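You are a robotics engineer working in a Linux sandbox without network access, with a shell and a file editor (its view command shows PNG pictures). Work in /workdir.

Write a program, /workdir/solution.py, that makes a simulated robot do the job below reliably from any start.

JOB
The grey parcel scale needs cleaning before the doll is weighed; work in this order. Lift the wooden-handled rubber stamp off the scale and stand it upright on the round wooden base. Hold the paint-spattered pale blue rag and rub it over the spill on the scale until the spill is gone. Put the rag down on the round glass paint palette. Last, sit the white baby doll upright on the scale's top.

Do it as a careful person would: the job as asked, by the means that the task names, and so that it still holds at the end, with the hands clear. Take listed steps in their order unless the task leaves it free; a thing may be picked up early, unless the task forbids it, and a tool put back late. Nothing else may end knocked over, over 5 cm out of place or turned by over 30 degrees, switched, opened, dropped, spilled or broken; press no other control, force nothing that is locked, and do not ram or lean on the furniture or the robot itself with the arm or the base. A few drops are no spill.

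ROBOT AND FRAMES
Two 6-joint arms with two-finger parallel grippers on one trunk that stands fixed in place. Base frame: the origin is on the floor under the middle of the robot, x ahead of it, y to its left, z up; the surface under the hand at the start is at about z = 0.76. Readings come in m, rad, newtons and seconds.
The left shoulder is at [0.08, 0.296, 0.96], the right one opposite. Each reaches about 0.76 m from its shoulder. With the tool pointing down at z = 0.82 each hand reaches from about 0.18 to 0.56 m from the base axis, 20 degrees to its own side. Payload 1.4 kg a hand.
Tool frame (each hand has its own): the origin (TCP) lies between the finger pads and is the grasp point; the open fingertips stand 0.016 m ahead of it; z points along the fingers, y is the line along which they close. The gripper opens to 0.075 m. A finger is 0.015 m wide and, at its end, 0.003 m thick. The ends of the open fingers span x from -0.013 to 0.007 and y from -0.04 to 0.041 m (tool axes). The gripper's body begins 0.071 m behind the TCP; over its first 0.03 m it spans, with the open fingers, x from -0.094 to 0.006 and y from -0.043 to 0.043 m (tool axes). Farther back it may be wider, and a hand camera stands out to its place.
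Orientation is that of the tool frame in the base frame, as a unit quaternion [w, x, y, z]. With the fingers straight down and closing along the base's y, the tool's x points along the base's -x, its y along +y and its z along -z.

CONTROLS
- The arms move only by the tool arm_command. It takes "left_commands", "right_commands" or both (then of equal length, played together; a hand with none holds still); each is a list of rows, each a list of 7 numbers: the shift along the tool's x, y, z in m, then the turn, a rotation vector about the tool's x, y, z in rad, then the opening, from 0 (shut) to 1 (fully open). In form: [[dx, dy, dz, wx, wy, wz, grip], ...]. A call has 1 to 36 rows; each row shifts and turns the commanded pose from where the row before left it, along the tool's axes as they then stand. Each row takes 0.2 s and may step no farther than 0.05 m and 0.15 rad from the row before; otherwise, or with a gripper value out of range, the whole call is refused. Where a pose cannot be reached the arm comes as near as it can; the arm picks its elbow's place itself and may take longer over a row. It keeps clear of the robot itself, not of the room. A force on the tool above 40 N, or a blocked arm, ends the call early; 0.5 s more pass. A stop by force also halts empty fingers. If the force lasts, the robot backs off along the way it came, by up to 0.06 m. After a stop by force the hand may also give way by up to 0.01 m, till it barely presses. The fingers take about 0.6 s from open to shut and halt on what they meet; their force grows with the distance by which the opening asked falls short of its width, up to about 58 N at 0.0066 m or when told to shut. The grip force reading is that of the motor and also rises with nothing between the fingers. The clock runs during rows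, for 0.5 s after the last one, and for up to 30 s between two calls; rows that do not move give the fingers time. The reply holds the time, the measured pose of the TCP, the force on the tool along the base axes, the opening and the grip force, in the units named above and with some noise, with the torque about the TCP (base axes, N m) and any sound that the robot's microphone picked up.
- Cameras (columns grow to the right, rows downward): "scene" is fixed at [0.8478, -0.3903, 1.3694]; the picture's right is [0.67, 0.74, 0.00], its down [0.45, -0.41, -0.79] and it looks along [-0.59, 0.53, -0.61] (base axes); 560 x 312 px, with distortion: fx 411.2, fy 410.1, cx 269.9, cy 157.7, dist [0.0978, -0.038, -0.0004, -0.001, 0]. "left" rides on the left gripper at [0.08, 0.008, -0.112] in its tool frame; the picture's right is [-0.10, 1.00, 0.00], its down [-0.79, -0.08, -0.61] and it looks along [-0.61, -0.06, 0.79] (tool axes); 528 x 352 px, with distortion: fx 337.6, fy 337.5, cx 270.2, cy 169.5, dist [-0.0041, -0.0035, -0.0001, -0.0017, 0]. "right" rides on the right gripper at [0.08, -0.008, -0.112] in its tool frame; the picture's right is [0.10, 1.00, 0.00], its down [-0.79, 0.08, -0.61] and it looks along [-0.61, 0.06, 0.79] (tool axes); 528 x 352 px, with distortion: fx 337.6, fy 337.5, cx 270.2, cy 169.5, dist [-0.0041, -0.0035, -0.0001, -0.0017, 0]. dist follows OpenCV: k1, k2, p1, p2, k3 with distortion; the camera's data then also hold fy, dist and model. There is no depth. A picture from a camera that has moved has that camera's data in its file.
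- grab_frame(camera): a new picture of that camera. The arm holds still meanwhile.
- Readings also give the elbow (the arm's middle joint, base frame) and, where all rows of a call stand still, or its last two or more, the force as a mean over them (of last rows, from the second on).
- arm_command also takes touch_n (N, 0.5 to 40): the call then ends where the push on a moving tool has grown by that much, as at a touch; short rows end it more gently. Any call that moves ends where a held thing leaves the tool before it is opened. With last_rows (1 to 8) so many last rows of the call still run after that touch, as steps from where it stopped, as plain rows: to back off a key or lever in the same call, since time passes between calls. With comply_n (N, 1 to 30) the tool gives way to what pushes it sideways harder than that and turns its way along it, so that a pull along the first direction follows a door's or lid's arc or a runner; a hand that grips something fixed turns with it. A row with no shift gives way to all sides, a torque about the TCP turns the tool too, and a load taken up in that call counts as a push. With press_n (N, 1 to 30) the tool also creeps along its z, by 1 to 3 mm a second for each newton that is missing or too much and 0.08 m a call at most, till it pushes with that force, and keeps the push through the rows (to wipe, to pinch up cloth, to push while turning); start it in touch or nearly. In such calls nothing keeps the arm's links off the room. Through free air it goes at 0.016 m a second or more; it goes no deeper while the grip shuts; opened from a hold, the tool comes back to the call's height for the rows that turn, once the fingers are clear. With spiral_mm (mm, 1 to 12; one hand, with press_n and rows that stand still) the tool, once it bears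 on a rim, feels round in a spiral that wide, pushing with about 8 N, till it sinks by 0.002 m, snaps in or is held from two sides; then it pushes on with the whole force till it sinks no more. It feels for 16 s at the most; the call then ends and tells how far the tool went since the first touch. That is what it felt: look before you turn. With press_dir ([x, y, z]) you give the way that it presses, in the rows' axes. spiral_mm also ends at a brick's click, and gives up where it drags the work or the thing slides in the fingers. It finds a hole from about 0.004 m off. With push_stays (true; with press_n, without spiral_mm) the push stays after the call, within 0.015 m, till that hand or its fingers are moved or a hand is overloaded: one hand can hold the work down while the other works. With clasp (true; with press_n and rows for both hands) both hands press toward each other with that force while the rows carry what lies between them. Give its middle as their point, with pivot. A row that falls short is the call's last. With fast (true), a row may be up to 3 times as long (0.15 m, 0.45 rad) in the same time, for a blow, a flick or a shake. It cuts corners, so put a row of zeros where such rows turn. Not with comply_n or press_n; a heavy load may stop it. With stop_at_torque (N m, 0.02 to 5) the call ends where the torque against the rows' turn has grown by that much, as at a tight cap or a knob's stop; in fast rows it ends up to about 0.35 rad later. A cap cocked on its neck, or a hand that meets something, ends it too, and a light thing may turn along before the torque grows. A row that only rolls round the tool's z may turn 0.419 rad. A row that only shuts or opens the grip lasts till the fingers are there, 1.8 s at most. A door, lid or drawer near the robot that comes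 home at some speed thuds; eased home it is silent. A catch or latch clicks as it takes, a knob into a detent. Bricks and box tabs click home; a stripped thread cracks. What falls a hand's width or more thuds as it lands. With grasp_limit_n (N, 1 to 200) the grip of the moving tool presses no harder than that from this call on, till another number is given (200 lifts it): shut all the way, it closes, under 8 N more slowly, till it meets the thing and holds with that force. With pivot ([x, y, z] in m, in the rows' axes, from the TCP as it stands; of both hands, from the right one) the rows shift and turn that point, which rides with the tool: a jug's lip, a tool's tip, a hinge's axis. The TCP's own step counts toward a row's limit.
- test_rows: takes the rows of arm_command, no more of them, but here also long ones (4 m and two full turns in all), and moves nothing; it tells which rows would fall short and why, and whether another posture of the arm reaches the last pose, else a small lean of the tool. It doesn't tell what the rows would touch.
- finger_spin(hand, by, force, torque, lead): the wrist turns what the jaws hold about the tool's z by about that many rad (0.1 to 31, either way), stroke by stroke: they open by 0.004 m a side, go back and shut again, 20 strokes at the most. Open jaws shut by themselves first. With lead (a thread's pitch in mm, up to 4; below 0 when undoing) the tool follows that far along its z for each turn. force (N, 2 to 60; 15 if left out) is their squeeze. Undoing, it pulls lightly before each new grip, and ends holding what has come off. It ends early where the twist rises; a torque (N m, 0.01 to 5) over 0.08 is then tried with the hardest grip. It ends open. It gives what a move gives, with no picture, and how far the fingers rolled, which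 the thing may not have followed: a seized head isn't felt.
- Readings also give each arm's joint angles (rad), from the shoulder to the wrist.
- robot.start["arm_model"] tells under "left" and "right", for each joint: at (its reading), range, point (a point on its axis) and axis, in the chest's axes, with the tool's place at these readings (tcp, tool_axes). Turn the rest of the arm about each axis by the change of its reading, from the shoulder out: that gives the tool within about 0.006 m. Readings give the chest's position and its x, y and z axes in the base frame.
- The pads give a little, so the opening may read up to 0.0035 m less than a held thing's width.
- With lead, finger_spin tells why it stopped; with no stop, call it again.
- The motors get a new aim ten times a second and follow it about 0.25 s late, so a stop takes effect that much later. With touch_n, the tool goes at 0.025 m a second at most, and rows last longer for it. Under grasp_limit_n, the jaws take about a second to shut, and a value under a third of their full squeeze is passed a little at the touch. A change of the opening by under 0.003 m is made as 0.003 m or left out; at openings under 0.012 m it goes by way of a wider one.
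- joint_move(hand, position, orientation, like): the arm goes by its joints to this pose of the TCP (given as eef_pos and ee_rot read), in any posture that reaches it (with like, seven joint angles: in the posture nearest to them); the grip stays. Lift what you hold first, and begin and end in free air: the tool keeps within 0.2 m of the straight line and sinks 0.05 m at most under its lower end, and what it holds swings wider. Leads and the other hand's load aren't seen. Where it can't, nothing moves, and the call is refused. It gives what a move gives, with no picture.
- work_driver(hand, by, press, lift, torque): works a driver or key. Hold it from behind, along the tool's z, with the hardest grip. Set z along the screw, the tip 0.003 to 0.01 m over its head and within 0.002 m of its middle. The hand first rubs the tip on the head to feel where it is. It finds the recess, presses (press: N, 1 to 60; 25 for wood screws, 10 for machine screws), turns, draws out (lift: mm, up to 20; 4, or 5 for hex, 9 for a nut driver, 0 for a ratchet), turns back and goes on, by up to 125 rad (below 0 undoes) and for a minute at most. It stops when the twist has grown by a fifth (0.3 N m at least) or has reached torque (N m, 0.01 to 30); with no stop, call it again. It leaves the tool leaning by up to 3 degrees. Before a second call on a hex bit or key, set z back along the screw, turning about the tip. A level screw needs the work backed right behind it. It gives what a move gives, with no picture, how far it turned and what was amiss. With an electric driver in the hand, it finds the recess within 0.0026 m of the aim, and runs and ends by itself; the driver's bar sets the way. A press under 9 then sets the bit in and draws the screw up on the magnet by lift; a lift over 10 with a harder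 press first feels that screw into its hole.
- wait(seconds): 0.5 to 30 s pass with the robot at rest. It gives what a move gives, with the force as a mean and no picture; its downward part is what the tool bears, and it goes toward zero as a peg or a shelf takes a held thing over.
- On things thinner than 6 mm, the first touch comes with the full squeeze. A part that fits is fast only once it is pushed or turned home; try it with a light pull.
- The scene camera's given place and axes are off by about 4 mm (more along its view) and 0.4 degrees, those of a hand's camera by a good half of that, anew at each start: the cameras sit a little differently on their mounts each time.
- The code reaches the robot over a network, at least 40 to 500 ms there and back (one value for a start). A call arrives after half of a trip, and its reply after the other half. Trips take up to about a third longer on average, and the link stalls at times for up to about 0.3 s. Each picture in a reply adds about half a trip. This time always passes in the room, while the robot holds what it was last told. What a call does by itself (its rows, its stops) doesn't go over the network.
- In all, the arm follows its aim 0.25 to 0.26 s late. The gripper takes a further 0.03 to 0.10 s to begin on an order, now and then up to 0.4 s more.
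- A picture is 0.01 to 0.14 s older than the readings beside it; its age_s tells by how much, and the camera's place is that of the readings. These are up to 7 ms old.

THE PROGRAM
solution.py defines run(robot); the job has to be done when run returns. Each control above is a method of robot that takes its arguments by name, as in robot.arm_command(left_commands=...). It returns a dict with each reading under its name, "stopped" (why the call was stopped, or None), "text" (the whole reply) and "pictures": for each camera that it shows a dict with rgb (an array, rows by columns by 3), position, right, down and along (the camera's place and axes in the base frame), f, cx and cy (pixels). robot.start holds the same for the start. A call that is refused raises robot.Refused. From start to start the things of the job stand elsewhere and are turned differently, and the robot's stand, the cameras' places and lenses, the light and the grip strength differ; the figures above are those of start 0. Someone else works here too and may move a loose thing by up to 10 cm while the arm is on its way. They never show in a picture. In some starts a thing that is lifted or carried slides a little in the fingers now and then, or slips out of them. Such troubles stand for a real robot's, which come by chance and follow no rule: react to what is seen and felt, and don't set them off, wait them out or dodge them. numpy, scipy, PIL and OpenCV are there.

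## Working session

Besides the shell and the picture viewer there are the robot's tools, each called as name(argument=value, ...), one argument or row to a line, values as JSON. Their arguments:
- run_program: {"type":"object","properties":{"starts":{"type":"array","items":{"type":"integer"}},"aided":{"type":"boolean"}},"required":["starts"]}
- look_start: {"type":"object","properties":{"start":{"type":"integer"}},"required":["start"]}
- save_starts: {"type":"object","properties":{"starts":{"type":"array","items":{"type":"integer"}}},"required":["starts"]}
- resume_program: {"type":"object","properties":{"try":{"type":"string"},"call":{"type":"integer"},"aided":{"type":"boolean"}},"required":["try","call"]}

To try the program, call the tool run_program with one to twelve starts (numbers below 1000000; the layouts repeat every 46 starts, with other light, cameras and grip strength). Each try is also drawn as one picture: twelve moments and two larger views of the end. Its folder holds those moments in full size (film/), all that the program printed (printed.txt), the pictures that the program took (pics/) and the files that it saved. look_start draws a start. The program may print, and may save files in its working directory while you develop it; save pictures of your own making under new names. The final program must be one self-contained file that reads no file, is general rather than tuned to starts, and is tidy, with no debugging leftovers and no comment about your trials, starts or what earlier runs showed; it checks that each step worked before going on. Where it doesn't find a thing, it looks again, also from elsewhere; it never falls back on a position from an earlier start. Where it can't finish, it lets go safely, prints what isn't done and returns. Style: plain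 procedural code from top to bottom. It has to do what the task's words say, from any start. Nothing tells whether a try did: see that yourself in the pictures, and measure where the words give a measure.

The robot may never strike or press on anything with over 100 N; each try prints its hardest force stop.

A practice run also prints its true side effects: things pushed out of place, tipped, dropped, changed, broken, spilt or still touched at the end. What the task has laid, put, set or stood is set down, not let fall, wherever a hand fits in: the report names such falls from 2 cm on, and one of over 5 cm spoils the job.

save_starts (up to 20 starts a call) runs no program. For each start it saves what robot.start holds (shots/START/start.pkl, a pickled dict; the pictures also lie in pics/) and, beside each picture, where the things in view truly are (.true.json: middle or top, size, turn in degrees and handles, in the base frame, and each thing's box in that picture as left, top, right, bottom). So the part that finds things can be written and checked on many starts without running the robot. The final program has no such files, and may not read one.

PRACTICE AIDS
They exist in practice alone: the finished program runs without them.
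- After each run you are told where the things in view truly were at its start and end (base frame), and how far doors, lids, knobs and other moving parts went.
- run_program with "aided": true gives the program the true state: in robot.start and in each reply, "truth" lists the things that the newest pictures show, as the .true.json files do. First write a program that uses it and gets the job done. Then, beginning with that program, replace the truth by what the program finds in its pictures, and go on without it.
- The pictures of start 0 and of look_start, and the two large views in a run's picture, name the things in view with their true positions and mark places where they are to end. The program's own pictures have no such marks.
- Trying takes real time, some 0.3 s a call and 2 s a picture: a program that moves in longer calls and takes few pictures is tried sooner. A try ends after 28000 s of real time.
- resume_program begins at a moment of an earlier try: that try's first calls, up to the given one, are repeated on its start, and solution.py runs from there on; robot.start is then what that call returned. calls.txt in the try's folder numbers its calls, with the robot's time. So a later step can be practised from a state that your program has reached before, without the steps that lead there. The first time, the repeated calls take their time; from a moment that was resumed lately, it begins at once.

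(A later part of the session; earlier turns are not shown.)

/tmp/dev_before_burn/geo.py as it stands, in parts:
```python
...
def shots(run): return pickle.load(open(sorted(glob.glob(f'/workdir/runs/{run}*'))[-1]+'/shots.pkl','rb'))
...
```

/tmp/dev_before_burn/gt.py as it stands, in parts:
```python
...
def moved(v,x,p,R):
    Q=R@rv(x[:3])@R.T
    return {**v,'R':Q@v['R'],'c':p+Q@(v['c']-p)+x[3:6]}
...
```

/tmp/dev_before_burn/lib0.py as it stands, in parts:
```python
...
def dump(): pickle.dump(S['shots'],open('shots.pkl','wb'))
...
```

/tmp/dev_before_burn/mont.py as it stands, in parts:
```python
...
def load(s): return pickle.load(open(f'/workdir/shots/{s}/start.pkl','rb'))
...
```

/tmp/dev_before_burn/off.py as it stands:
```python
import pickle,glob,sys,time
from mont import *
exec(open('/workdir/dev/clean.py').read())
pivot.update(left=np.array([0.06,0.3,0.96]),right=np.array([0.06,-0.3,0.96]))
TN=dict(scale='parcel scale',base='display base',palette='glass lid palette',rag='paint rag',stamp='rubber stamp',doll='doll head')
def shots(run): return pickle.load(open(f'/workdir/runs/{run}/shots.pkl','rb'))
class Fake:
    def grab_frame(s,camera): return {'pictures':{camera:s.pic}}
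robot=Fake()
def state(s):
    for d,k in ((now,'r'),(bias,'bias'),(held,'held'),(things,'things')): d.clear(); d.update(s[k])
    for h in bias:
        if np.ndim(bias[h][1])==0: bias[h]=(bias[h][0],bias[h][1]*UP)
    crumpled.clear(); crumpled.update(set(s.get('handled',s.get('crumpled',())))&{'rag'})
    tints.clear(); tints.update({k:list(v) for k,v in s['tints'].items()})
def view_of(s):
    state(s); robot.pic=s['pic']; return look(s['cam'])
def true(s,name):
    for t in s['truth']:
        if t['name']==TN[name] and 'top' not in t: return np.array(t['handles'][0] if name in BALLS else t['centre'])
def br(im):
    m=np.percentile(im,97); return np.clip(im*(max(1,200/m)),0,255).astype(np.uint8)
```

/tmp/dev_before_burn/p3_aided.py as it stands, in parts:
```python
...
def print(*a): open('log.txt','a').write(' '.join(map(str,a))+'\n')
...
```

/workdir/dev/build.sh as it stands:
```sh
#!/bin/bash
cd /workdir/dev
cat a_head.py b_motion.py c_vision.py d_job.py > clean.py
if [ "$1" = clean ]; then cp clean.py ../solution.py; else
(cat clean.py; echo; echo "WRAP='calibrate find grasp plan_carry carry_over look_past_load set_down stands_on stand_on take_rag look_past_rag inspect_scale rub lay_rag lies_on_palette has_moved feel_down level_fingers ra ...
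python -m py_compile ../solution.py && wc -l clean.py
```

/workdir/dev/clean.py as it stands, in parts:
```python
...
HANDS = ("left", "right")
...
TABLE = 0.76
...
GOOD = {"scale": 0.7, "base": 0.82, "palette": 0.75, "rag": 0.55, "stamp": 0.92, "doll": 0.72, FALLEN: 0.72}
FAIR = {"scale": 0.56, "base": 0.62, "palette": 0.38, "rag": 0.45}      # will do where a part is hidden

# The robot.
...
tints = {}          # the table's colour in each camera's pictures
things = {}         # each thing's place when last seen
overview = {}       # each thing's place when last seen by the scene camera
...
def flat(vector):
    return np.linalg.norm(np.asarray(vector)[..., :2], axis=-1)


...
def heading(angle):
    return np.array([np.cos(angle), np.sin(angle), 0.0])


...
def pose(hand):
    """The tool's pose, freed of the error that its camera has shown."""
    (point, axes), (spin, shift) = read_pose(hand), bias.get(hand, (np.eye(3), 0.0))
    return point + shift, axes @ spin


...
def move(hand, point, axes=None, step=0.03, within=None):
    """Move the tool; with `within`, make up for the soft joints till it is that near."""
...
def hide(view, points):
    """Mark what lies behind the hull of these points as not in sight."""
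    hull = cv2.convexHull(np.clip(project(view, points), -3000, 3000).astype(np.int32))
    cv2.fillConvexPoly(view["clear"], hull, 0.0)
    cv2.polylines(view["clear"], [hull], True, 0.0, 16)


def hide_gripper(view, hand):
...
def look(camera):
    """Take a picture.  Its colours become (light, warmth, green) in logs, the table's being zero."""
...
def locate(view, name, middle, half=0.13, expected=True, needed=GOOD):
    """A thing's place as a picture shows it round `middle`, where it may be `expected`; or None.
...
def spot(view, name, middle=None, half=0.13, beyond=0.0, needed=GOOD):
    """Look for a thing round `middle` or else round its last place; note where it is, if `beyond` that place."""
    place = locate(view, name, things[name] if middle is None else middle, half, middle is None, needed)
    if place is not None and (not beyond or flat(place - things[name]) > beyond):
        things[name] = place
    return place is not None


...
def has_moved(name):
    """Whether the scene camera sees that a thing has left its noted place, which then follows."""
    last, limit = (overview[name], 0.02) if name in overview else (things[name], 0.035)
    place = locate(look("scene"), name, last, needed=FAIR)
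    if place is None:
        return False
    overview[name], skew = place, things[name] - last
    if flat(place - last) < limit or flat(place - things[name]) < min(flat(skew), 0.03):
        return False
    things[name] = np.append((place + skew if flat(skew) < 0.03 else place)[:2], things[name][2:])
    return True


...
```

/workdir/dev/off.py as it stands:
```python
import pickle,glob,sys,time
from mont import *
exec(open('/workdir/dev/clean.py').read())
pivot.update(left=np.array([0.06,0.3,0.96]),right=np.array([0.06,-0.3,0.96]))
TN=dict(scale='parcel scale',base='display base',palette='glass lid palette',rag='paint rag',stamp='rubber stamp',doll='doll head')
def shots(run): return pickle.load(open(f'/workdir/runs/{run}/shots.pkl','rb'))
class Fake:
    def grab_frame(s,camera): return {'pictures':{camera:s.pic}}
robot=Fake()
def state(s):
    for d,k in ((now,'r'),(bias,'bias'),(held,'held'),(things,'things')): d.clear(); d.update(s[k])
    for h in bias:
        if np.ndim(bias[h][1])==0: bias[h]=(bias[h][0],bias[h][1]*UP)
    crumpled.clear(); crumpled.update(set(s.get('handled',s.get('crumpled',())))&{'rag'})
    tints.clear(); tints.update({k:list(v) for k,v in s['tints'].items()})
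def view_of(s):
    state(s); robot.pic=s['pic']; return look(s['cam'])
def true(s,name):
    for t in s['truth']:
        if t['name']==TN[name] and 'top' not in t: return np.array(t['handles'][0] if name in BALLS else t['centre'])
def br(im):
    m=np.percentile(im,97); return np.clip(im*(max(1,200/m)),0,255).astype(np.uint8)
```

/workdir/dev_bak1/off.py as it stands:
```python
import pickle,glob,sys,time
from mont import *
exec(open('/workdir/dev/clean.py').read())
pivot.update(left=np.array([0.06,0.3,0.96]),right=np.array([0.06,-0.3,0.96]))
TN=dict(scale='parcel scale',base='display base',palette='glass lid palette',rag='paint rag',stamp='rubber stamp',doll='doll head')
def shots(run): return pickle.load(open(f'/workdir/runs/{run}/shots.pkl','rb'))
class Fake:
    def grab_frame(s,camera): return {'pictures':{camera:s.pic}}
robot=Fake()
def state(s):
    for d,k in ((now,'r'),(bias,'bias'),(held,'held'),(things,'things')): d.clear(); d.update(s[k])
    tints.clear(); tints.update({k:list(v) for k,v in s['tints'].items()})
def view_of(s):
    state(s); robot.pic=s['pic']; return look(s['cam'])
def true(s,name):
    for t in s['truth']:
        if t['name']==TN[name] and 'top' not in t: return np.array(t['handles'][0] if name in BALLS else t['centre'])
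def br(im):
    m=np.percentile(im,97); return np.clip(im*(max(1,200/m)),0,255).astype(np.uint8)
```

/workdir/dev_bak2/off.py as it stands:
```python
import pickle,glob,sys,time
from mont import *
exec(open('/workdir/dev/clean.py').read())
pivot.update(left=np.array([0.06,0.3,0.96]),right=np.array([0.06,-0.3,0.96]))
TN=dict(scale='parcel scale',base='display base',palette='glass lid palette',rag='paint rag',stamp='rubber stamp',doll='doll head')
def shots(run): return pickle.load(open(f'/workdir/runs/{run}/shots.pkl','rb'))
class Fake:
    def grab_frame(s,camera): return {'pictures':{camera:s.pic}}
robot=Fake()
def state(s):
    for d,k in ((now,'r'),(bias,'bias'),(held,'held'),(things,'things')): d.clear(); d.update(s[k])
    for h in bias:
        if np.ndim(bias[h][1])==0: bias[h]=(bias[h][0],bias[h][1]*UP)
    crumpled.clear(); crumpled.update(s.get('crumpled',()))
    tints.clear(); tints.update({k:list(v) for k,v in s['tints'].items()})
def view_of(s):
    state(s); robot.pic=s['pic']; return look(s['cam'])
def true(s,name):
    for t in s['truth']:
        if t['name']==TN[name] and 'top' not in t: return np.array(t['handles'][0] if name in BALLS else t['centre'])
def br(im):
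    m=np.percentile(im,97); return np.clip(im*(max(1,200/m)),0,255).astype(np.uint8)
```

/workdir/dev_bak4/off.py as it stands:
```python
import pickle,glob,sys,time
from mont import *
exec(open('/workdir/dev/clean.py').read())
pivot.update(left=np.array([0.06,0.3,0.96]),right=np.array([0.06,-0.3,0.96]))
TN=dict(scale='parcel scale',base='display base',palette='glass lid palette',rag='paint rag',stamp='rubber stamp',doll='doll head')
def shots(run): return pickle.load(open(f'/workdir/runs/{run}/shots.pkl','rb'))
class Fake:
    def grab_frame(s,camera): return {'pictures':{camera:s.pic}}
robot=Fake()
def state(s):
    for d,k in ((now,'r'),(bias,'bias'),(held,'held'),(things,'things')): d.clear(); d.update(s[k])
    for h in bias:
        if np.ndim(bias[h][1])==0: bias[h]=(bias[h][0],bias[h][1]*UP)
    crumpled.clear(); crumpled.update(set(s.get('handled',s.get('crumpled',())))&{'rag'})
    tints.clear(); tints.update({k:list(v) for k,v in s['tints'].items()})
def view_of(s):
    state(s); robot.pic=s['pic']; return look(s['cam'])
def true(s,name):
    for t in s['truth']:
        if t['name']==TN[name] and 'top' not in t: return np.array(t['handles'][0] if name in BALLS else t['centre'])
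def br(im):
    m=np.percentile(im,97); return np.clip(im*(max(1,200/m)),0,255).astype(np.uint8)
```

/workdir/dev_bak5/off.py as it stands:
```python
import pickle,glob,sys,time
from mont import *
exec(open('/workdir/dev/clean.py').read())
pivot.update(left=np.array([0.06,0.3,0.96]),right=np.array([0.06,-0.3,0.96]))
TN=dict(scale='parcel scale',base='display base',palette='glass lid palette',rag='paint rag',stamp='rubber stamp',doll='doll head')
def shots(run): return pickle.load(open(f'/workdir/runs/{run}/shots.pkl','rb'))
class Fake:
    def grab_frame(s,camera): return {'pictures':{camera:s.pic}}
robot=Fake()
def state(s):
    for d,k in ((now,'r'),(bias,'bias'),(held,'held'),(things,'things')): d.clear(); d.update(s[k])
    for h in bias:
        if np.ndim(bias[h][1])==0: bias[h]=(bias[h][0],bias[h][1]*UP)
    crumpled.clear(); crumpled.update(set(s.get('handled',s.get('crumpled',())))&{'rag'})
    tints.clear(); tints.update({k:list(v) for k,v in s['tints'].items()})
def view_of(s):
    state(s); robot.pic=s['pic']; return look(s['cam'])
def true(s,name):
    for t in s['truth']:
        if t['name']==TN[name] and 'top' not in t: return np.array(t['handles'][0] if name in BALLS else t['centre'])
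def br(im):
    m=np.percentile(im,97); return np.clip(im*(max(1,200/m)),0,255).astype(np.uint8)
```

```bash
cd /workdir; sed -n 78,317p solution.py
```

```text
def turn(vector):
    return Rotation.from_rotvec(vector).as_matrix()


def flat(vector):
    return np.linalg.norm(np.asarray(vector)[..., :2], axis=-1)


def ramp(value, zero, one):
    return np.clip((value - zero) / (one - zero), 0.0, 1.0)


def at_height(point, z):
    return np.array([point[0], point[1], z])


def heading(angle):
    return np.array([np.cos(angle), np.sin(angle), 0.0])


def attitude(yaw, lean):
    """Tool axes: fingers down, then leaning toward the heading yaw."""
    return turn([0, 0, yaw]) @ turn([0, -lean, 0]) @ np.diag([-1.0, 1.0, -1.0])


def bearing(hand, point):
    """Heading of a point as seen from the arm's first axis."""
    return np.arctan2(point[1] - pivot[hand][1], point[0] - pivot[hand][0])


def polar(hand, distance, angle, z):
    return at_height(pivot[hand] + distance * heading(angle), z)


def on_scale(points):
    """From the scale's axes to the base frame."""
    return things["scale"][:3] + points @ turn([0, 0, things["scale"][3]]).T


def floor(points):
    """Height of the surface under these points."""
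    height = np.full(points.shape[:-1], TABLE)
    if "scale" in things:
        local = (points - things["scale"][:3]) @ turn([0, 0, things["scale"][3]])
        height = np.where((abs(local[..., :2]) < SCALE_HALF).all(-1), TOPS["scale"], height)
    if "base" in things:
        height = np.where(flat(points - things["base"][:3]) < RADII["base"], TOPS["base"], height)
    return height


def load_points(name):
    return np.array([at_height(radius * heading(k * np.pi / 6), z) for radius, z in LOADS[name] for k in range(12)])


# ---------------------------------------------------------------- moving the arms

def read_pose(hand):
    w, x, y, z = now[hand + "_ee_rot"]
    return np.array(now[hand + "_eef_pos"]), Rotation.from_quat([x, y, z, w]).as_matrix()


def pose(hand):
    """The tool's pose, freed of the error that its camera has shown."""
    (point, axes), (spin, shift) = read_pose(hand), bias.get(hand, (np.eye(3), 0.0))
    return point + shift, axes @ spin


def as_read(hand, point, axes):
    spin, shift = bias.get(hand, (np.eye(3), 0.0))
    return point - shift, axes @ spin.T


def path(hand, start, end, step=0.03):
    """Poses from start to end, in an arc round the arm's first axis."""
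    (p0, axes0), (p1, axes1) = start, end
    a0, a1 = bearing(hand, p0), bearing(hand, p1)
    r0, r1 = flat(p0 - pivot[hand]), flat(p1 - pivot[hand])
    twist = Rotation.from_matrix(axes0.T @ turn([0, 0, a0 - a1]) @ axes1).as_rotvec()
    length = np.linalg.norm([r1 - r0, (a1 - a0) * max(r0, r1), p1[2] - p0[2]])
    count = int(max(length / step, (np.linalg.norm(twist) + abs(a1 - a0)) / 0.13)) + 1
    return [(polar(hand, r0 + t * (r1 - r0), a0 + t * (a1 - a0), p0[2] + t * (p1[2] - p0[2])),
             turn([0, 0, t * (a1 - a0)]) @ axes0 @ turn(t * twist)) for t in np.arange(1, count + 1) / count]


def path_through(hand, stops, step=0.03):
    return [p for start, end in zip([pose(hand)] + stops, stops) for p in path(hand, start, end, step)]


def rows_through(hand, poses):
    poses = [as_read(hand, *p) for p in poses]
    rows = []
    for (p0, axes0), (p1, axes1) in zip([read_pose(hand)] + poses, poses):
        spin = Rotation.from_matrix(axes0.T @ axes1).as_rotvec()
        rows.append([float(v) for v in (*axes0.T @ (p1 - p0), *spin, grip[hand])])
    return rows


def fills_grip(hand, name):
    """Whether the shut fingers stand as far apart as they do with this thing between them."""
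    narrowest, widest = GRIPS[name]
    return narrowest < now[hand + "_opening"] < widest


def has_lost(hand):
    """Whether a thing has left the fingers; it is then noted as being under them."""
    if hand not in held or fills_grip(hand, held[hand]):
        return False
    name = held.pop(hand)
    things[name] = np.append(at_height(pose(hand)[0], things[name][2]), 0.0)
    return True


def play(hand, rows, **options):
    """Run rows.  Returns whether they ran to their end without anything leaving the fingers."""
    for first in range(0, len(rows), 36):
        if has_lost(hand):
            return False
        now.update(robot.arm_command(**{hand + "_commands": rows[first:first + 36]}, **options))
        stopped = now["stopped"]
        if stopped and hand in held:
            now.update(robot.wait(seconds=1.5))         # emptied fingers take this long to shut
        if has_lost(hand) or stopped:
            return False
    return True


def move(hand, point, axes=None, step=0.03, within=None):
    """Move the tool; with `within`, make up for the soft joints till it is that near."""
    goal = (np.array(point[:3]), pose(hand)[1] if axes is None else axes)
    for _ in range(4):
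        if not play(hand, rows_through(hand, path_through(hand, [goal], step))):
            return False
        if within is None or not within < np.linalg.norm(pose(hand)[0] - goal[0]) < 0.04:
            break
    return True


def nudge(hand, shift):
    """Shift the commanded pose by a small vector of the base frame."""
    return play(hand, [[float(v) for v in (*read_pose(hand)[1].T @ shift, 0, 0, 0, grip[hand])]])


def set_grip(hand, opening, **options):
    grip[hand] = opening
    play(hand, [[0, 0, 0, 0, 0, 0, opening]], **options)


def travel(hand, point, axes, within=None):
    """Go to a pose by way of the height at which the hand clears everything."""
    if pose(hand)[0][2] < TRAVEL_HEIGHT - 0.012:
        if not move(hand, at_height(pose(hand)[0], TRAVEL_HEIGHT), within=0.012):
            return False
    if point[2] < TRAVEL_HEIGHT - 0.012 and not move(hand, at_height(point, TRAVEL_HEIGHT), axes, step=0.04):
        return False
    return move(hand, point, axes, step=0.04, within=within)


def park(hand):
    """Take the hand up and out to its own side."""
    side = 0.7 * np.sign(pivot[hand][1])
    point = polar(hand, 0.22, side, 0.98)
    return np.linalg.norm(pose(hand)[0] - point) < 0.03 or travel(hand, point, attitude(side, 0.0))


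def feel_down(hand, lowest, force=6.0):
    """Lower the tool in small steps till it stands still and presses with `force`.

    Friction in the joints shows both as force and as short stalls, so both signs are needed.
    Returns whether the tool met something above `lowest`."""
    if not nudge(hand, -0.01 * UP):
        return False
    heights = [pose(hand)[0][2]]
    while heights[-1] > lowest and nudge(hand, -0.003 * UP):
        heights.append(pose(hand)[0][2])
        stalled = np.sum(np.array(heights) < heights[-1] + 0.0025) - 1
        push = now[hand + "_wrist_force"][2]
        if stalled >= force / 1.2 or (stalled >= 2 and push > force) or push > force + 8:
            return True
    return False


def level_fingers(hand):
    """Roll the open hand off the fingertip that it bears on, till the other one bears too."""
    last = 0.0
    for _ in range(6):
        torque = read_pose(hand)[1][:, 0] @ now[hand + "_wrist_torque"]
        if abs(torque) < 0.15 or torque * last < 0:
            return
        play(hand, [[0, 0, 0.0007, 0.025 if torque > 0 else -0.025, 0, 0, grip[hand]]])
        last = torque


# ---------------------------------------------------------------- choosing how to hold the hand

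def hand_points(opening):
    """Points on the outside of the gripper and its camera, in tool axes."""
    points = [(x, y, z) for x in (-0.094, -0.044, 0.006) for y in (-0.045, 0, 0.045) for z in (-0.071, -0.1)]
    points += [(x, y, z) for x in (0.06, 0.1) for y in (-0.03, 0, 0.03) for z in (-0.095, -0.135)]
    points += [(0.03, 0, -0.12), (-0.01, 0, -0.17), (0.0, 0, -0.24)]
    finger = [(0, 0.003, 0.016), (0, 0.008, -0.015), (0, 0.025, -0.05), (-0.05, 0.012, -0.035)]
    return np.array(points + [(x, side * (y + opening / 2), z) for x, y, z in finger for side in (-1, 1)])


def room(hand, name, poses):
    """Least room of a hand at work on one thing: to the slab, the other tall things and the end of its reach."""
    shape = hand_points(now[hand + "_opening"] if hand in held else 0.075)
    points = np.vstack([point + shape @ axes.T for point, axes in poses]
                       + [point + load_points(name) for point, _ in poses if held.get(hand) in BALLS])
    wrists = np.array([point + axes @ WRIST - pivot[hand] for point, axes in (as_read(hand, *p) for p in poses)])
    gaps = [REACH - np.hypot(flat(wrists) - 0.02, wrists[:, 2]),
            np.maximum(points[:, 0] - SLAB_FRONT, points[:, 2] - SLAB_TOP)]
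    for other in BALLS.keys() & things.keys() - {name}:
        ball, radius, foot = things[other][:3], BALLS[other], LOADS[other][-1][0]
        for wide, top in ((radius + 0.004, radius + 0.003), (foot, -0.03)):
            gaps.append(np.maximum(flat(points - ball) - wide, points[:, 2] - ball[2] - top))
    return np.concatenate(gaps).min()


def feasible(hand, poses):
    """Whether the arm, coming from above, gets to these poses."""
    angle = bearing(hand, poses[0][0])
    entry = (polar(hand, 0.3, angle, TRAVEL_HEIGHT), attitude(angle, 0.2))
    return "short" not in robot.test_rows(**{hand + "_commands": rows_through(hand, [entry] + poses)})["text"]


def suits(hand, name, poses, margin):
    return room(hand, name, poses) > margin and feasible(hand, poses)


def choose_axes(hand, name, points, leans=LEANS, back=0.0, margins=MARGINS, twists=TWISTS):
    """The first tool axes that suit these points and the way in from `back` behind the first of them, or None."""
    angle = bearing(hand, points[0])
    for margin, lean, twist in itertools.product(margins, leans, twists):
        axes = attitude(angle + twist, lean)
        way_in = [points[0] - share * back * axes[:, 2] - margin / 2 * heading(angle) for share in (1.0, 0.5)]
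        if suits(hand, name, [(point, axes) for point in [*way_in, *points]], margin):
            return axes
    return None
```

```bash
cd /workdir/dev; cat > mk_scene.py <<'E'
# collect every has_moved scene picture of the logged runs, with readings and beliefs
import pickle,glob,numpy as np,os
out=[]
for f in sorted(glob.glob('/workdir/runs/*/shots.pkl')):
    run=f.split('/')[-2]
    if int(run[:3])<24: continue
    try: S=pickle.load(open(f,'rb'))
    except Exception as e: print(run,'bad',e); continue
    if not S or 'tag' not in S[0] or 'things' not in S[0]: continue
    sc=[dict(s,run=run,i=i) for i,s in enumerate(S) if s['cam']=='scene']
    out.append(sc)
    print(run,len(S),len(sc),'truth' if any(s['truth'] for s in sc) else '', [ (s['tag'].split('/')[0][:6],list(s['held'].values())) for s in sc if 'doll' in s['held'].values()].__len__())
pickle.dump(out,open('scene.pkl','wb'))
E
python mk_scene.py | column -c 200; ls -la scene.pkl; grep -h MOVED ../runs/*/log.txt | grep -E "scale|base|palette" | head -40
```

```text
-rw-r--r-- 1 agent agent 378297172 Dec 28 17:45 scene.pkl
 180.4  MOVED parcel scale [0.279 0.07  0.769] -> [0.276 0.073 0.769] -90.0 0
 181.6  MOVED parcel scale [0.276 0.073 0.769] -> [0.27  0.074 0.769] -91.0 0
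 117.4   MOVED display base [ 0.52  -0.066  0.766] -> [ 0.529 -0.075  0.766] 41.0 0
 118.4   MOVED display base [ 0.529 -0.075  0.766] -> [ 0.515 -0.076  0.766] 31.0 0
 192.9  MOVED parcel scale [0.43  0.07  0.769] -> [0.43  0.059 0.769] -97.0 0
 208.4  MOVED parcel scale [0.43  0.059 0.769] -> [0.423 0.061 0.769] -93.0 0
 231.0 MOVED glass lid palette [0.641 0.302 0.768] -> [0.644 0.313 0.768] 85.0 0
 260.9  MOVED parcel scale [0.422 0.061 0.769] -> [0.413 0.063 0.769] -93.0 0
 305.1  MOVED parcel scale [0.411 0.063 0.769] -> [0.41  0.058 0.769] -96.0 0
 320.5  MOVED parcel scale [0.41  0.058 0.769] -> [0.401 0.06  0.769] -91.0 0
 349.0 MOVED glass lid palette [0.644 0.313 0.768] -> [0.646 0.318 0.768] 82.0 0
 380.8  MOVED parcel scale [0.401 0.059 0.769] -> [0.392 0.06  0.769] -93.0 0
 441.9  MOVED parcel scale [0.391 0.059 0.769] -> [0.385 0.06  0.769] -91.0 0
 501.1  MOVED parcel scale [0.385 0.06  0.769] -> [0.375 0.061 0.769] -93.0 0
 561.6  MOVED parcel scale [0.375 0.061 0.769] -> [0.369 0.062 0.769] -90.0 0
 620.5  MOVED parcel scale [0.369 0.062 0.769] -> [0.33  0.055 0.769] -83.0 0
 687.7  MOVED parcel scale [0.329 0.053 0.769] -> [0.328 0.047 0.769] -83.0 0
 736.1  MOVED parcel scale [0.328 0.047 0.769] -> [0.268 0.059 0.765] -100.0 4
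 280.6  MOVED parcel scale [0.431 0.065 0.769] -> [0.437 0.047 0.769] -100.0 0
 319.4  MOVED parcel scale [0.437 0.047 0.769] -> [0.465 0.039 0.769] -93.0 0
 327.4  MOVED parcel scale [0.465 0.039 0.769] -> [0.534 0.038 0.769] -88.0 0
 335.4  MOVED parcel scale [0.534 0.038 0.769] -> [0.596 0.028 0.769] -93.0 0
 357.6   MOVED display base [ 0.644 -0.08   0.766] -> [ 0.652 -0.098  0.766] -83.0 0
 380.9  MOVED parcel scale [0.596 0.028 0.769] -> [0.615 0.01  0.769] -93.0 0
 380.9  MOVED display base [ 0.652 -0.098  0.766] -> [ 0.656 -0.116  0.766] -87.0 0
 388.9  MOVED parcel scale [0.615 0.01  0.769] -> [ 0.627 -0.002  0.769] -94.0 0
 388.9  MOVED display base [ 0.656 -0.116  0.766] -> [ 0.657 -0.129  0.766] -88.0 0
 396.9  MOVED parcel scale [ 0.627 -0.002  0.769] -> [ 0.631 -0.013  0.769] -89.0 0
 396.9  MOVED display base [ 0.657 -0.129  0.766] -> [ 0.659 -0.136  0.766] -90.0 0bash: column: command not found
Exception ignored on flushing sys.stdout:
BrokenPipeError: [Errno 32] Broken pipe
```

```bash
cd /workdir/dev; grep -B2 "< has_moved True" ../runs/0{2[4-9],3*,4*,5*}_*/log.txt | grep -E "spot" | sed 's#../runs/##; s#/log.txt-##' | cut -c1-190; echo; grep -c "> has_moved" ../runs/0{2[4-9],3*,4*,5*}_*/log.txt | awk -F: '{s+=$2} END{print s, "checks"}'; python - <<'E'
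import pickle
D=pickle.load(open('/workdir/dev/scene.pkl','rb'))
print(len(D), sum(map(len,D)), sum(any(s['truth'] for s in sc) for sc in D))
print([ (sc[0]['run'],len(sc),int(any(s['truth'] for s in sc))) for sc in D if sc])
print(D[-1][1].keys(), D[-1][1]['r'].keys())
E
```

```text
026_start2438  74.3    spot base #16 scene [0.503, -0.022, 0.772, 0.437] r [0.71] other 0.07 shift [-88  14  -1] err [ 2 12  6] 0.2s
026_start2438 153.3   spot scale #26 scene [0.283, 0.128, 0.778, -0.002] r [0.48] other 0.21 shift [43 17 -1] err [3 8 9] 0.4s
026_start2438 282.0    spot scale #46 scene [0.283, 0.128, 0.778, 0.003] r [0.62] other 0.17 shift [-27  87   0] err [3 8 9] 0.4s
026_start2439 207.3   spot palette #29 scene [0.489, 0.389, 0.773, 0.055] r [0.62] other 0.03 shift [ 11 -13   0] err [  3 -10   5] 0.1s
026_start2441 231.5    spot scale #39 scene [0.28, 0.066, 0.779, 0.002] r [0.51] other 0.16 shift [-5 -2  6] err [ 0 -4 10] 0.5s
026_start2444  66.4    spot base #16 scene [0.501, -0.091, 0.772, -0.426] r [0.52] other 0.17 shift [-69  11  -2] err [5 2 6] 0.3s
026_start2444 104.7   spot rag #23 scene [0.251, 0.366, 0.762, 0.059] r [0.32] other 0.18 shift [ -6 -10  -1] err [-2  8  1] 0.2s
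026_start2444 303.7    spot scale #63 scene [0.283, 0.124, 0.778, 0.013] r [0.5] other 0.19 shift [ 0  1 -1] err [3 4 9] 0.4s
026_start2449  54.4    spot base #12 scene [0.498, -0.193, 0.772, 0.056] r [0.84] other 0.12 shift [  34 -100   -4] err [0 2 6] 0.4s
026_start2449 141.8   spot rag #28 scene [0.25, 0.314, 0.762, 0.046] r [0.35] other 0.13 shift [-9 -2 -1] err [-3  6  1] 0.2s
026_start2449 186.1   spot scale #35 scene [0.307, 0.074, 0.778, 3.122] r [0.47] other 0.14 shift [24 -2  1] err [27  4  9] 0.4s
026_start2449 310.9    spot scale #57 scene [0.281, 0.072, 0.778, 0.01] r [0.44] other 0.12 shift [-6 75 -4] err [1 2 9] 0.4s
026_start2455 156.9   spot scale #25 scene [0.28, 0.128, 0.778, -0.0] r [0.52] other 0.16 shift [46 71  1] err [0 8 9] 0.5s
026_start2455 378.3    spot scale #61 scene [0.294, 0.128, 0.778, 0.007] r [0.43] other 0.23 shift [13  2  0] err [14  8  9] 0.5s
033_start121 130.7   spot scale #24 scene [0.309, 0.179, 0.777, 3.131] r [0.4] other 0.23 shift [28  5 -3] err [29  9  8] 0.5s

529 checks
95 714 69
[('024_start2346', 6, 1), ('024_start2348', 7, 1), ('024_start2350', 6, 1), ('024_start2353', 6, 1), ('024_start2357', 7, 1), ('024_start2360', 7, 1), ('025_start2393', 6, 1), ('025_start2395', 6, 1), ('025_start2398', 6, 1), ('025_start2402', 6, 1), ('025_start2405', 7, 1), ('026_start2438', 9, 1), ('026_start2439', 7, 1), ('026_start2441', 7, 1), ('026_start2444', 9, 1), ('026_start2449', 11, 1), ('026_start2455', 8, 1), ('027_start2440', 9, 1), ('027_start2442', 9, 1), ('027_start2443', 9, 1), ('027_start2445', 15, 1), ('027_start2447', 8, 1), ('027_start2450', 8, 1), ('027_start2452', 9, 1), ('027_start2456', 8, 1), ('028_start2443', 8, 1), ('028_start2445', 9, 1), ('028_start2447', 8, 1), ('028_start2452', 8, 1), ('028_start2486', 9, 1), ('028_start2492',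 8, 1), ('029_start2761', 8, 1), ('029_start2762', 8, 1), ('029_start2764', 8, 1), ('029_start2766', 8, 1), ('029_start2767', 8, 1), ('029_start2769', 8, 1), ('029_start2771', 8, 1), ('029_start2772', 8, 1), ('029_start2774', 8, 1), ('029_start2776', 8, 1), ('029_start2778', 8, 1), ('029_start2779', 8, 1), ('030_start20', 8, 0), ('030_start21', 8, 0), ('030_start22', 8, 0), ('030_start23', 8, 0), ('030_start24', 8, 0), ('030_start25', 8, 0), ('030_start26', 8, 0), ('030_start27', 8, 0), ('030_start28', 8, 0), ('030_start29', 9, 0), ('030_start30', 8, 0), ('030_start31', 8, 0), ('033_start121', 10, 1), ('033_start2807', 8, 1), ('033_start2813', 8, 1), ('033_start2822', 8, 1), ('033_start2824', 8, 1), ('033_start29', 8, 1), ('033_start68', 8, 1), ('033_start75', 8, 1), ('035_start40', 7, 1), ('045_start3016', 8, 1), ('045_start3031', 8, 1), ('045_start3082', 8, 1), ('045_start3103', 8, 1), ('045_start3129', 8, 1), ('045_start40', 8, 1), ('046_start3010', 8, 0), ('046_start3017', 8, 0), ('046_start3032', 8, 0), ('046_start3051', 8, 0), ('046_start3099', 8, 0), ('046_start3104', 8, 0), ('046_start3135', 9, 0), ('046_start3136', 8, 0), ('046_start3139', 8, 0), ('046_start3146', 6, 0), ('046_start3163', 8, 0), ('046_start3164', 8, 0), ('049_start3146', 2, 1), ('050_start3000', 5, 1), ('050_start3001', 5, 1), ('050_start3002', 5, 1), ('050_start3003', 5, 1), ('050_start3004', 5, 1), ('050_start3005', 7, 1), ('051_start3005', 7, 1), ('051_start3006', 8, 1), ('051_start3007', 6, 1), ('051_start3009', 4, 1)]
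dict_keys(['cam', 'tag', 'pic', 'truth', 'r', 'bias', 'held', 'things', 'crumpled', 'tints', 'run', 'i']) dict_keys(['stopped', 'text', 'clock', 'left_eef_pos', 'left_ee_rot', 'left_wrist_force', 'left_wrist_torque', 'left_opening', 'left_finger_force', 'left_joint angles', 'left_elbow', 'right_eef_pos', 'right_ee_rot', 'right_wrist_force', 'right_wrist_torque', 'right_opening', 'right_finger_force', 'right_joint angles', 'right_elbow', 'chest position', 'chest axes', "left joints allow a turn about the tool's z of", "right joints allow a turn about the tool's z of", 'left_mean force', 'right_mean force'])
```

```bash
cd /workdir/dev; cat > t_moved.py <<'E'
import sys,pickle,collections
from off import *
D=pickle.load(open('scene.pkl','rb'))
variant=sys.argv[1]
ARM=np.array([(x,y,z) for x in (-0.094,0.01) for y in (-0.045,0.045) for z in (-0.068,-0.1)]+[(x,y,-0.24) for x in (-0.08,-0.01) for y in (-0.035,0.035)])
def scene_view(s):
    v=view_of(s)
    if 'h' in variant:
        for hand in HANDS:
            hide_gripper(v,hand)
            p,a=pose(hand); hide(v,p+ARM@a.T)
    return v
stat=collections.defaultdict(collections.Counter); rng=np.random.default_rng(0)
for sc in D:
    if len(sc)<5 or sc[0]['held'] or int(sc[0]['run'][:3]) in (26,27,28,49,50,51): continue
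    v=scene_view(sc[0]); things.clear()
    for n in ("scale","base","palette","rag"): spot(v,n,np.array([0.42,0.05,TABLE]),0.42)
    first=dict(things)
    for s in sc[1:]:
        h=list(s['held'].values()); tag=s['tag']
        name={'stamp':'base','doll':'scale'}.get(h[0]) if h and h[0]!='rag' else ('rag' if not h else 'palette' if 'lay' in tag else 'scale')
        if name not in first or (len(sys.argv)>2 and name!=sys.argv[2]): continue
        key=(name,h[0] if h else '',tag.split('/')[0])
        d=rng.uniform(0.04,0.1)*heading(rng.uniform(0,6.28))
        for kind,last in (('still',first[name]),('moved',first[name]+np.append(d,0))):
            v=scene_view(s); p=locate(v,name,last,needed=FAIR)
            if p is not None and 'y' in variant and name=='scale' and np.cos(p[3]-last[3])<np.cos(0.6): p=None
            e=None if p is None else flat(p-first[name])
            res='none' if p is None else 'ok' if e<0.012 else 'near' if e<0.02 else 'WRONG'
            stat[key][kind+'-'+res]+=1
            if res=='WRONG': print(s['run'],s['i'],key,kind,np.round(p-first[name],3),flush=True)
for k,c in stat.items(): print(k,dict(sorted(c.items())))
E
export OMP_NUM_THREADS=1 OPENBLAS_NUM_THREADS=1; (timeout 560 python t_moved.py 0 scale > o0.txt 2>&1 &) ; timeout 560 python t_moved.py h scale > oh.txt 2>&1; sleep 5; echo base; cat o0.txt; echo hidden; cat oh.txt
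```

```text
base
033_start121 24 ('scale', 'rag', 'rub') still [ 2.900e-02  1.000e-03 -0.000e+00  3.139e+00]
('scale', 'doll', 'carry_over') {'moved-near': 7, 'moved-ok': 45, 'still-near': 6, 'still-ok': 46}
('scale', 'rag', 'rub') {'moved-near': 6, 'moved-none': 5, 'moved-ok': 42, 'still-WRONG': 1, 'still-near': 6, 'still-ok': 46}
('scale', 'doll', 'look_past_load') {'moved-near': 1, 'moved-none': 2, 'moved-ok': 43, 'still-near': 3, 'still-ok': 43}
hidden
029_start2761 22 ('scale', 'rag', 'rub') still [ 0.021 -0.001 -0.    -0.014]
029_start2761 22 ('scale', 'rag', 'rub') moved [ 0.021 -0.001 -0.    -0.015]
029_start2766 35 ('scale', 'doll', 'carry_over') still [ 0.016 -0.012  0.001  0.009]
029_start2766 35 ('scale', 'doll', 'carry_over') moved [ 0.016 -0.013  0.001  0.01 ]
029_start2771 35 ('scale', 'doll', 'carry_over') still [0.018 0.011 0.    6.25 ]
029_start2771 35 ('scale', 'doll', 'carry_over') moved [0.018 0.011 0.    6.25 ]
029_start2774 35 ('scale', 'doll', 'carry_over') still [ 0.017 -0.01   0.     0.003]
029_start2779 22 ('scale', 'rag', 'rub') still [ 0.019 -0.01   0.001  0.061]
029_start2779 22 ('scale', 'rag', 'rub') moved [ 0.019 -0.01   0.001  0.059]
030_start21 22 ('scale', 'rag', 'rub') still [ 0.016 -0.014  0.     0.04 ]
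030_start21 35 ('scale', 'doll', 'carry_over') still [ 0.015 -0.014  0.     0.022]
030_start21 35 ('scale', 'doll', 'carry_over') moved [ 0.016 -0.014  0.     0.022]
030_start27 21 ('scale', 'rag', 'rub') still [-0.048 -0.015 -0.     4.702]
030_start29 48 ('scale', 'doll', 'carry_over') still [ 0.016  0.014  0.    -0.015]
030_start30 21 ('scale', 'rag', 'rub') still [ 0.015 -0.013 -0.    -3.111]
030_start30 36 ('scale', 'doll', 'carry_over') still [ 0.015 -0.013 -0.    -3.116]
030_start30 36 ('scale', 'doll', 'carry_over') moved [ 0.015 -0.014 -0.    -3.117]
033_start2822 22 ('scale', 'rag', 'rub') moved [-0.06  -0.217 -0.     1.04 ]
033_start29 36 ('scale', 'doll', 'carry_over') still [ 0.016  0.015  0.001 -0.013]
033_start29 36 ('scale', 'doll', 'carry_over') moved [ 0.016  0.015  0.001 -0.013]
045_start3103 22 ('scale', 'rag', 'rub') still [ 2.000e-02 -1.000e-03  0.000e+00  6.269e+00]
045_start3103 22 ('scale', 'rag', 'rub') moved [ 2.000e-02 -2.000e-03  0.000e+00  6.276e+00]
046_start3032 24 ('scale', 'rag', 'rub') still [-0.048 -0.015 -0.     4.706]
046_start3099 37 ('scale', 'doll', 'carry_over') still [ 0.014  0.015  0.    -0.019]
046_start3099 37 ('scale', 'doll', 'carry_over') moved [ 0.014  0.015  0.    -0.021]
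046_start3104 21 ('scale', 'rag', 'rub') moved [-0.045 -0.012  0.     4.697]
046_start3164 22 ('scale', 'rag', 'rub') still [ 0.023 -0.001  0.    -0.034]
046_start3164 22 ('scale', 'rag', 'rub') moved [ 0.021 -0.001  0.    -0.04 ]
('scale', 'doll', 'carry_over') {'moved-WRONG': 6, 'moved-near': 21, 'moved-ok': 25, 'still-WRONG': 8, 'still-near': 18, 'still-ok': 26}
('scale', 'rag', 'rub') {'moved-WRONG': 6, 'moved-near': 11, 'moved-none': 6, 'moved-ok': 30, 'still-WRONG': 8, 'still-near': 15, 'still-ok': 30}
('scale', 'doll', 'look_past_load') {'moved-near': 3, 'moved-ok': 43, 'still-near': 3, 'still-ok': 43}
```

```bash
cd /workdir/dev; cat > t_moved2.py <<'E'
import sys,glob,json,cv2,numpy as np,pickle
import clean as S
def pic(f):
    c=json.load(open(f[:-4]+'.json')); c['rgb']=cv2.imread(f)[...,::-1].copy(); return c
def view(f):
    S.grab=lambda cam:pic(f)
    return S.look('scene')
runs=[d for d in sorted(glob.glob('/workdir/runs/0*')) if int(d.split('/')[-1][:3]) in (29,30,33,34,45,46,52,53)]
out={}
for d in runs[int(sys.argv[1])::2]:
    P=sorted(glob.glob(d+'/pics/*scene.png'))
    if len(P)<6: continue
    S.things.clear(); S.tints.clear()
    v=view(P[1])
    if not S.spot(v,'scale',np.array([0.42,0.05,S.TABLE]),0.42): print(d,'no first'); continue
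    first=last=S.things['scale']; rows=[]
    for f in P[2:]:
        p=S.locate(view(f),'scale',first,needed=S.FAIR)
        rows.append((f[-13:-10],None if p is None else p-first))
    out[d.split('/')[-1]]=rows
pickle.dump(out,open(f'mv{sys.argv[1]}.pkl','wb'))
E
export OMP_NUM_THREADS=1 OPENBLAS_NUM_THREADS=1; (timeout 560 python t_moved2.py 0 > o0.txt 2>&1 &) ; timeout 560 python t_moved2.py 1 > o1.txt 2>&1; sleep 15; cat o0.txt o1.txt; python - <<'E'
import pickle,numpy as np
D={**pickle.load(open('/workdir/dev/mv0.pkl','rb')),**pickle.load(open('/workdir/dev/mv1.pkl','rb'))}
n=0;E=[];J=[]
for r,rows in sorted(D.items()):
    last=np.zeros(4); s=''
    for k,d in rows:
        if d is None: continue
        n+=1; e=np.hypot(*d[:2]); turned=np.cos(d[3])<0.8
        if e>0.01 or turned: s+=f" {k}:({d[0]*1e3:.0f},{d[1]*1e3:.0f},{np.degrees(d[3])%360:.0f}°)"
        if not turned: E.append(e); J.append(np.hypot(*(d-last)[:2])); last=d
    if s: print(r,s)
print(len(D),n,len(E),np.round(np.sort(E)[-12:]*1e3),np.round(np.sort(J)[-12:]*1e3))
E
```

```text
/workdir/runs/030_start22 no first
/workdir/runs/033_start68 no first
/workdir/runs/034_start32 no first
/workdir/runs/045_start3082 no first
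/workdir/runs/052_start4025 no first
/workdir/runs/053_start4069 no first
029_start2761  195:(16,-1,358°)
029_start2766  045:(17,-2,1°)
029_start2772  183:(13,-1,0°)
029_start2778  144:(-3,-22,15°)
029_start2779  047:(17,0,359°) 051:(18,-2,358°)
030_start21  176:(17,-2,3°) 180:(16,-1,359°)
030_start24  123:(-0,-0,181°)
030_start27  150:(-17,2,8°)
030_start29  166:(15,0,360°) 224:(2,11,1°)
030_start30  052:(0,-1,180°) 087:(0,-1,180°) 117:(16,1,180°) 148:(1,-1,180°) 192:(16,0,179°) 196:(16,-1,181°)
033_start121  127:(29,1,180°) 144:(15,-0,360°) 175:(16,-0,360°) 244:(14,-1,1°)
033_start2822  158:(-68,39,17°)
033_start29  150:(19,3,359°)
034_start33  148:(-72,-95,11°)
034_start34  147:(-2,-2,179°)
034_start35  174:(15,5,358°)
034_start37  187:(-1,-1,179°)
034_start38  120:(16,0,360°)
034_start42  197:(14,0,0°)
045_start3103  136:(17,-2,180°)
046_start3104  149:(11,-18,14°)
046_start3139  205:(13,3,0°)
046_start3164  123:(15,0,360°) 124:(14,0,360°) 125:(15,0,360°) 126:(14,0,360°) 127:(16,1,360°) 128:(16,1,360°) 129:(16,1,360°)
052_start4003  185:(23,2,359°)
052_start4006  052:(15,-4,2°)
052_start4010  188:(0,0,180°)
052_start4013  048:(23,-19,268°) 117:(16,-1,359°) 183:(15,-1,1°) 187:(24,1,359°)
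052_start4032  120:(14,1,358°)
053_start4058  122:(17,-4,0°) 197:(17,-2,359°)
053_start4065  152:(-18,-0,359°)
053_start4080  183:(19,-1,359°)
053_start4084  184:(28,-8,97°) 192:(28,-7,96°) 200:(28,-7,96°) 248:(27,-10,97°) 256:(28,-8,97°) 264:(29,-8,98°) 318:(25,-24,92°) 326:(15,1,360°)
053_start44  185:(14,1,0°)
80 571 551 [ 17.  17.  18.  18.  19.  19.  21.  22.  23.  24.  78. 119.] [ 19.  19.  19.  21.  21.  22.  22.  22.  78.  78. 119. 120.]
```

```bash
cd /workdir/dev; python - <<'E'
import cv2,numpy as np
T=[]
for d,names in (('053_start4069',"000_scene 004_scene 007_left 010_left 013_left 084_left 087_left 090_left 093_left 096_left 099_left 101_left 104_left 107_left 110_left 115_left 117_scene 135_right 139_right 166_right"),('052_start4017',"115_right 143_right 146_right 170_right 173_right")):
  for n in names.split():
    im=cv2.imread(f'/workdir/runs/{d}/pics/'+n+'.png'); im=cv2.resize(im,(300,190)); cv2.putText(im,d[-4:]+' '+n,(3,14),0,0.5,(0,255,255),1); T.append(im)
cv2.imwrite('m3.png',np.vstack([np.hstack(T[i:i+5]) for i in range(0,25,5)]))
E
```

```text
(no output)
```

View /workdir/dev/m3.png

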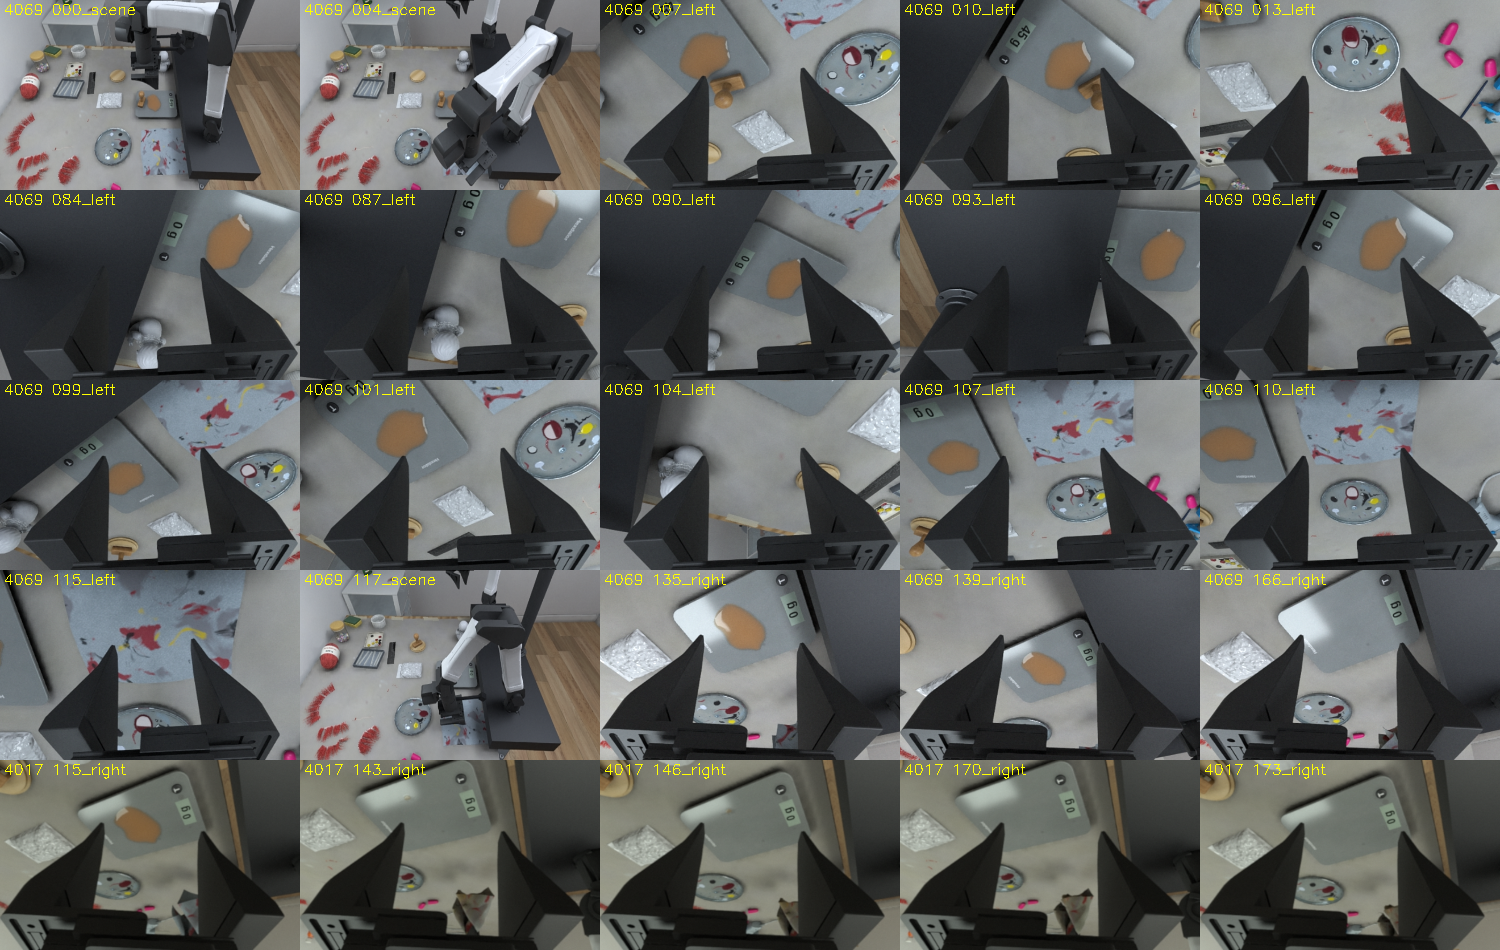

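```bash
cd /workdir/dev; cp ../solution.py ../solution_clean_v2.py; f=$(grep -l "^def has_moved" a_head.py b_motion.py c_vision.py d_job.py); echo $f; python - "$f" <<'E'
import sys
f=sys.argv[1]; s=open(f).read()
old='''    """Whether the scene camera sees that a thing has left its noted place, which then follows."""
    last, limit = (overview[name], 0.02) if name in overview else (things[name], 0.035)
    place = locate(look("scene"), name, last, needed=FAIR)
    if place is None:
        return False
'''
new='''    """Whether the scene camera sees that a thing has left its noted place, which then follows.

    With one end hidden by the arm, the scale's outline also fits turned or a little aside; that is no move."""
    last, limit = (overview[name], SHIFTS[name]) if name in overview else (things[name], 0.035)
    place = locate(look("scene"), name, last, needed=FAIR)
    if place is None or (name == "scale" and np.cos(place[3] - things[name][3]) < 0.8):
        return False
'''
assert old in s; open(f,'w').write(s.replace(old,new))
s=open('a_head.py').read()
old='''FAIR = {"scale": 0.56, "base": 0.62, "palette": 0.38, "rag": 0.45}      # will do where a part is hidden
'''
new=old+'''SHIFTS = {"scale": 0.028, "base": 0.02, "palette": 0.02, "rag": 0.02}   # least that the scene camera is sure of
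'''
assert old in s; open('a_head.py','w').write(s.replace(old,new))
E
./build.sh clean; diff ../solution_clean_v2.py ../solution.py; awk 'length>120' ../solution.py | wc -l
cat > t_alarm2.py <<'E'
# replay has_moved itself: still scale, and scale believed elsewhere (as after a real move)
import sys,glob,json,cv2,numpy as np
import clean as S
def pic(f):
    c=json.load(open(f[:-4]+'.json')); c['rgb']=cv2.imread(f)[...,::-1].copy(); return c
rng=np.random.default_rng(1)
for d,ks in (('053_start4084',(119,184,188,192,196,200,204,248,252,256,260,264,268,318,322,326,330)),('052_start4003',(185,)),('052_start4013',(117,183,187)),('033_start121',(127,175,244))):
    d='/workdir/runs/'+d; P=sorted(glob.glob(d+'/pics/*scene.png')); S.things.clear(); S.tints.clear(); S.overview.clear()
    S.grab=lambda cam:pic(P[1]); S.spot(S.look('scene'),'scale',np.array([0.42,0.05,S.TABLE]),0.42); first=S.things['scale'].copy(); S.overview.update(S.things)
    still=[];moved=[]
    for k in ks:
        S.grab=lambda cam:pic(f'{d}/pics/{k:03d}_scene.png'); still.append(int(S.has_moved('scale')))
    for k in ks:
        S.grab=lambda cam:pic(f'{d}/pics/{k:03d}_scene.png')
        S.things['scale']=S.overview['scale']=first+np.append(rng.uniform(0.05,0.1)*S.heading(rng.uniform(0,6.28)),0)
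        moved.append(round(1e3*S.flat(S.things['scale']-first)) if S.has_moved('scale') else None)
    print(d[-13:],'alarms when still',still,'error after a move',moved)
E
python t_alarm2.py
```

```text
d_job.py
1199 clean.py
50a51
> SHIFTS = {"scale": 0.028, "base": 0.02, "palette": 0.02, "rag": 0.02}   # least that the scene camera is sure of
772,773c773,776
<     """Whether the scene camera sees that a thing has left its noted place, which then follows."""
<     last, limit = (overview[name], 0.02) if name in overview else (things[name], 0.035)
---
>     """Whether the scene camera sees that a thing has left its noted place, which then follows.
> 
>     With one end hidden by the arm, the scale's outline also fits turned or a little aside; that is no move."""
>     last, limit = (overview[name], SHIFTS[name]) if name in overview else (things[name], 0.035)
775c778
<     if place is None:
---
>     if place is None or (name == "scale" and np.cos(place[3] - things[name][3]) < 0.8):
0
053_start4084 alarms when still [0, 0, 0, 0, 0, 0, 0, 0, 0, 0, 0, 0, 0, 0, 0, 0, 0] error after a move [1, None, 1, None, 1, None, 1, None, 1, None, 1, None, 1, 15, 1, 15, 1]
052_start4003 alarms when still [0] error after a move [2]
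052_start4013 alarms when still [0, 0, 0] error after a move [None, 15, 26]
/033_start121 alarms when still [0, 0, 0] error after a move [15, 16, 15]
```

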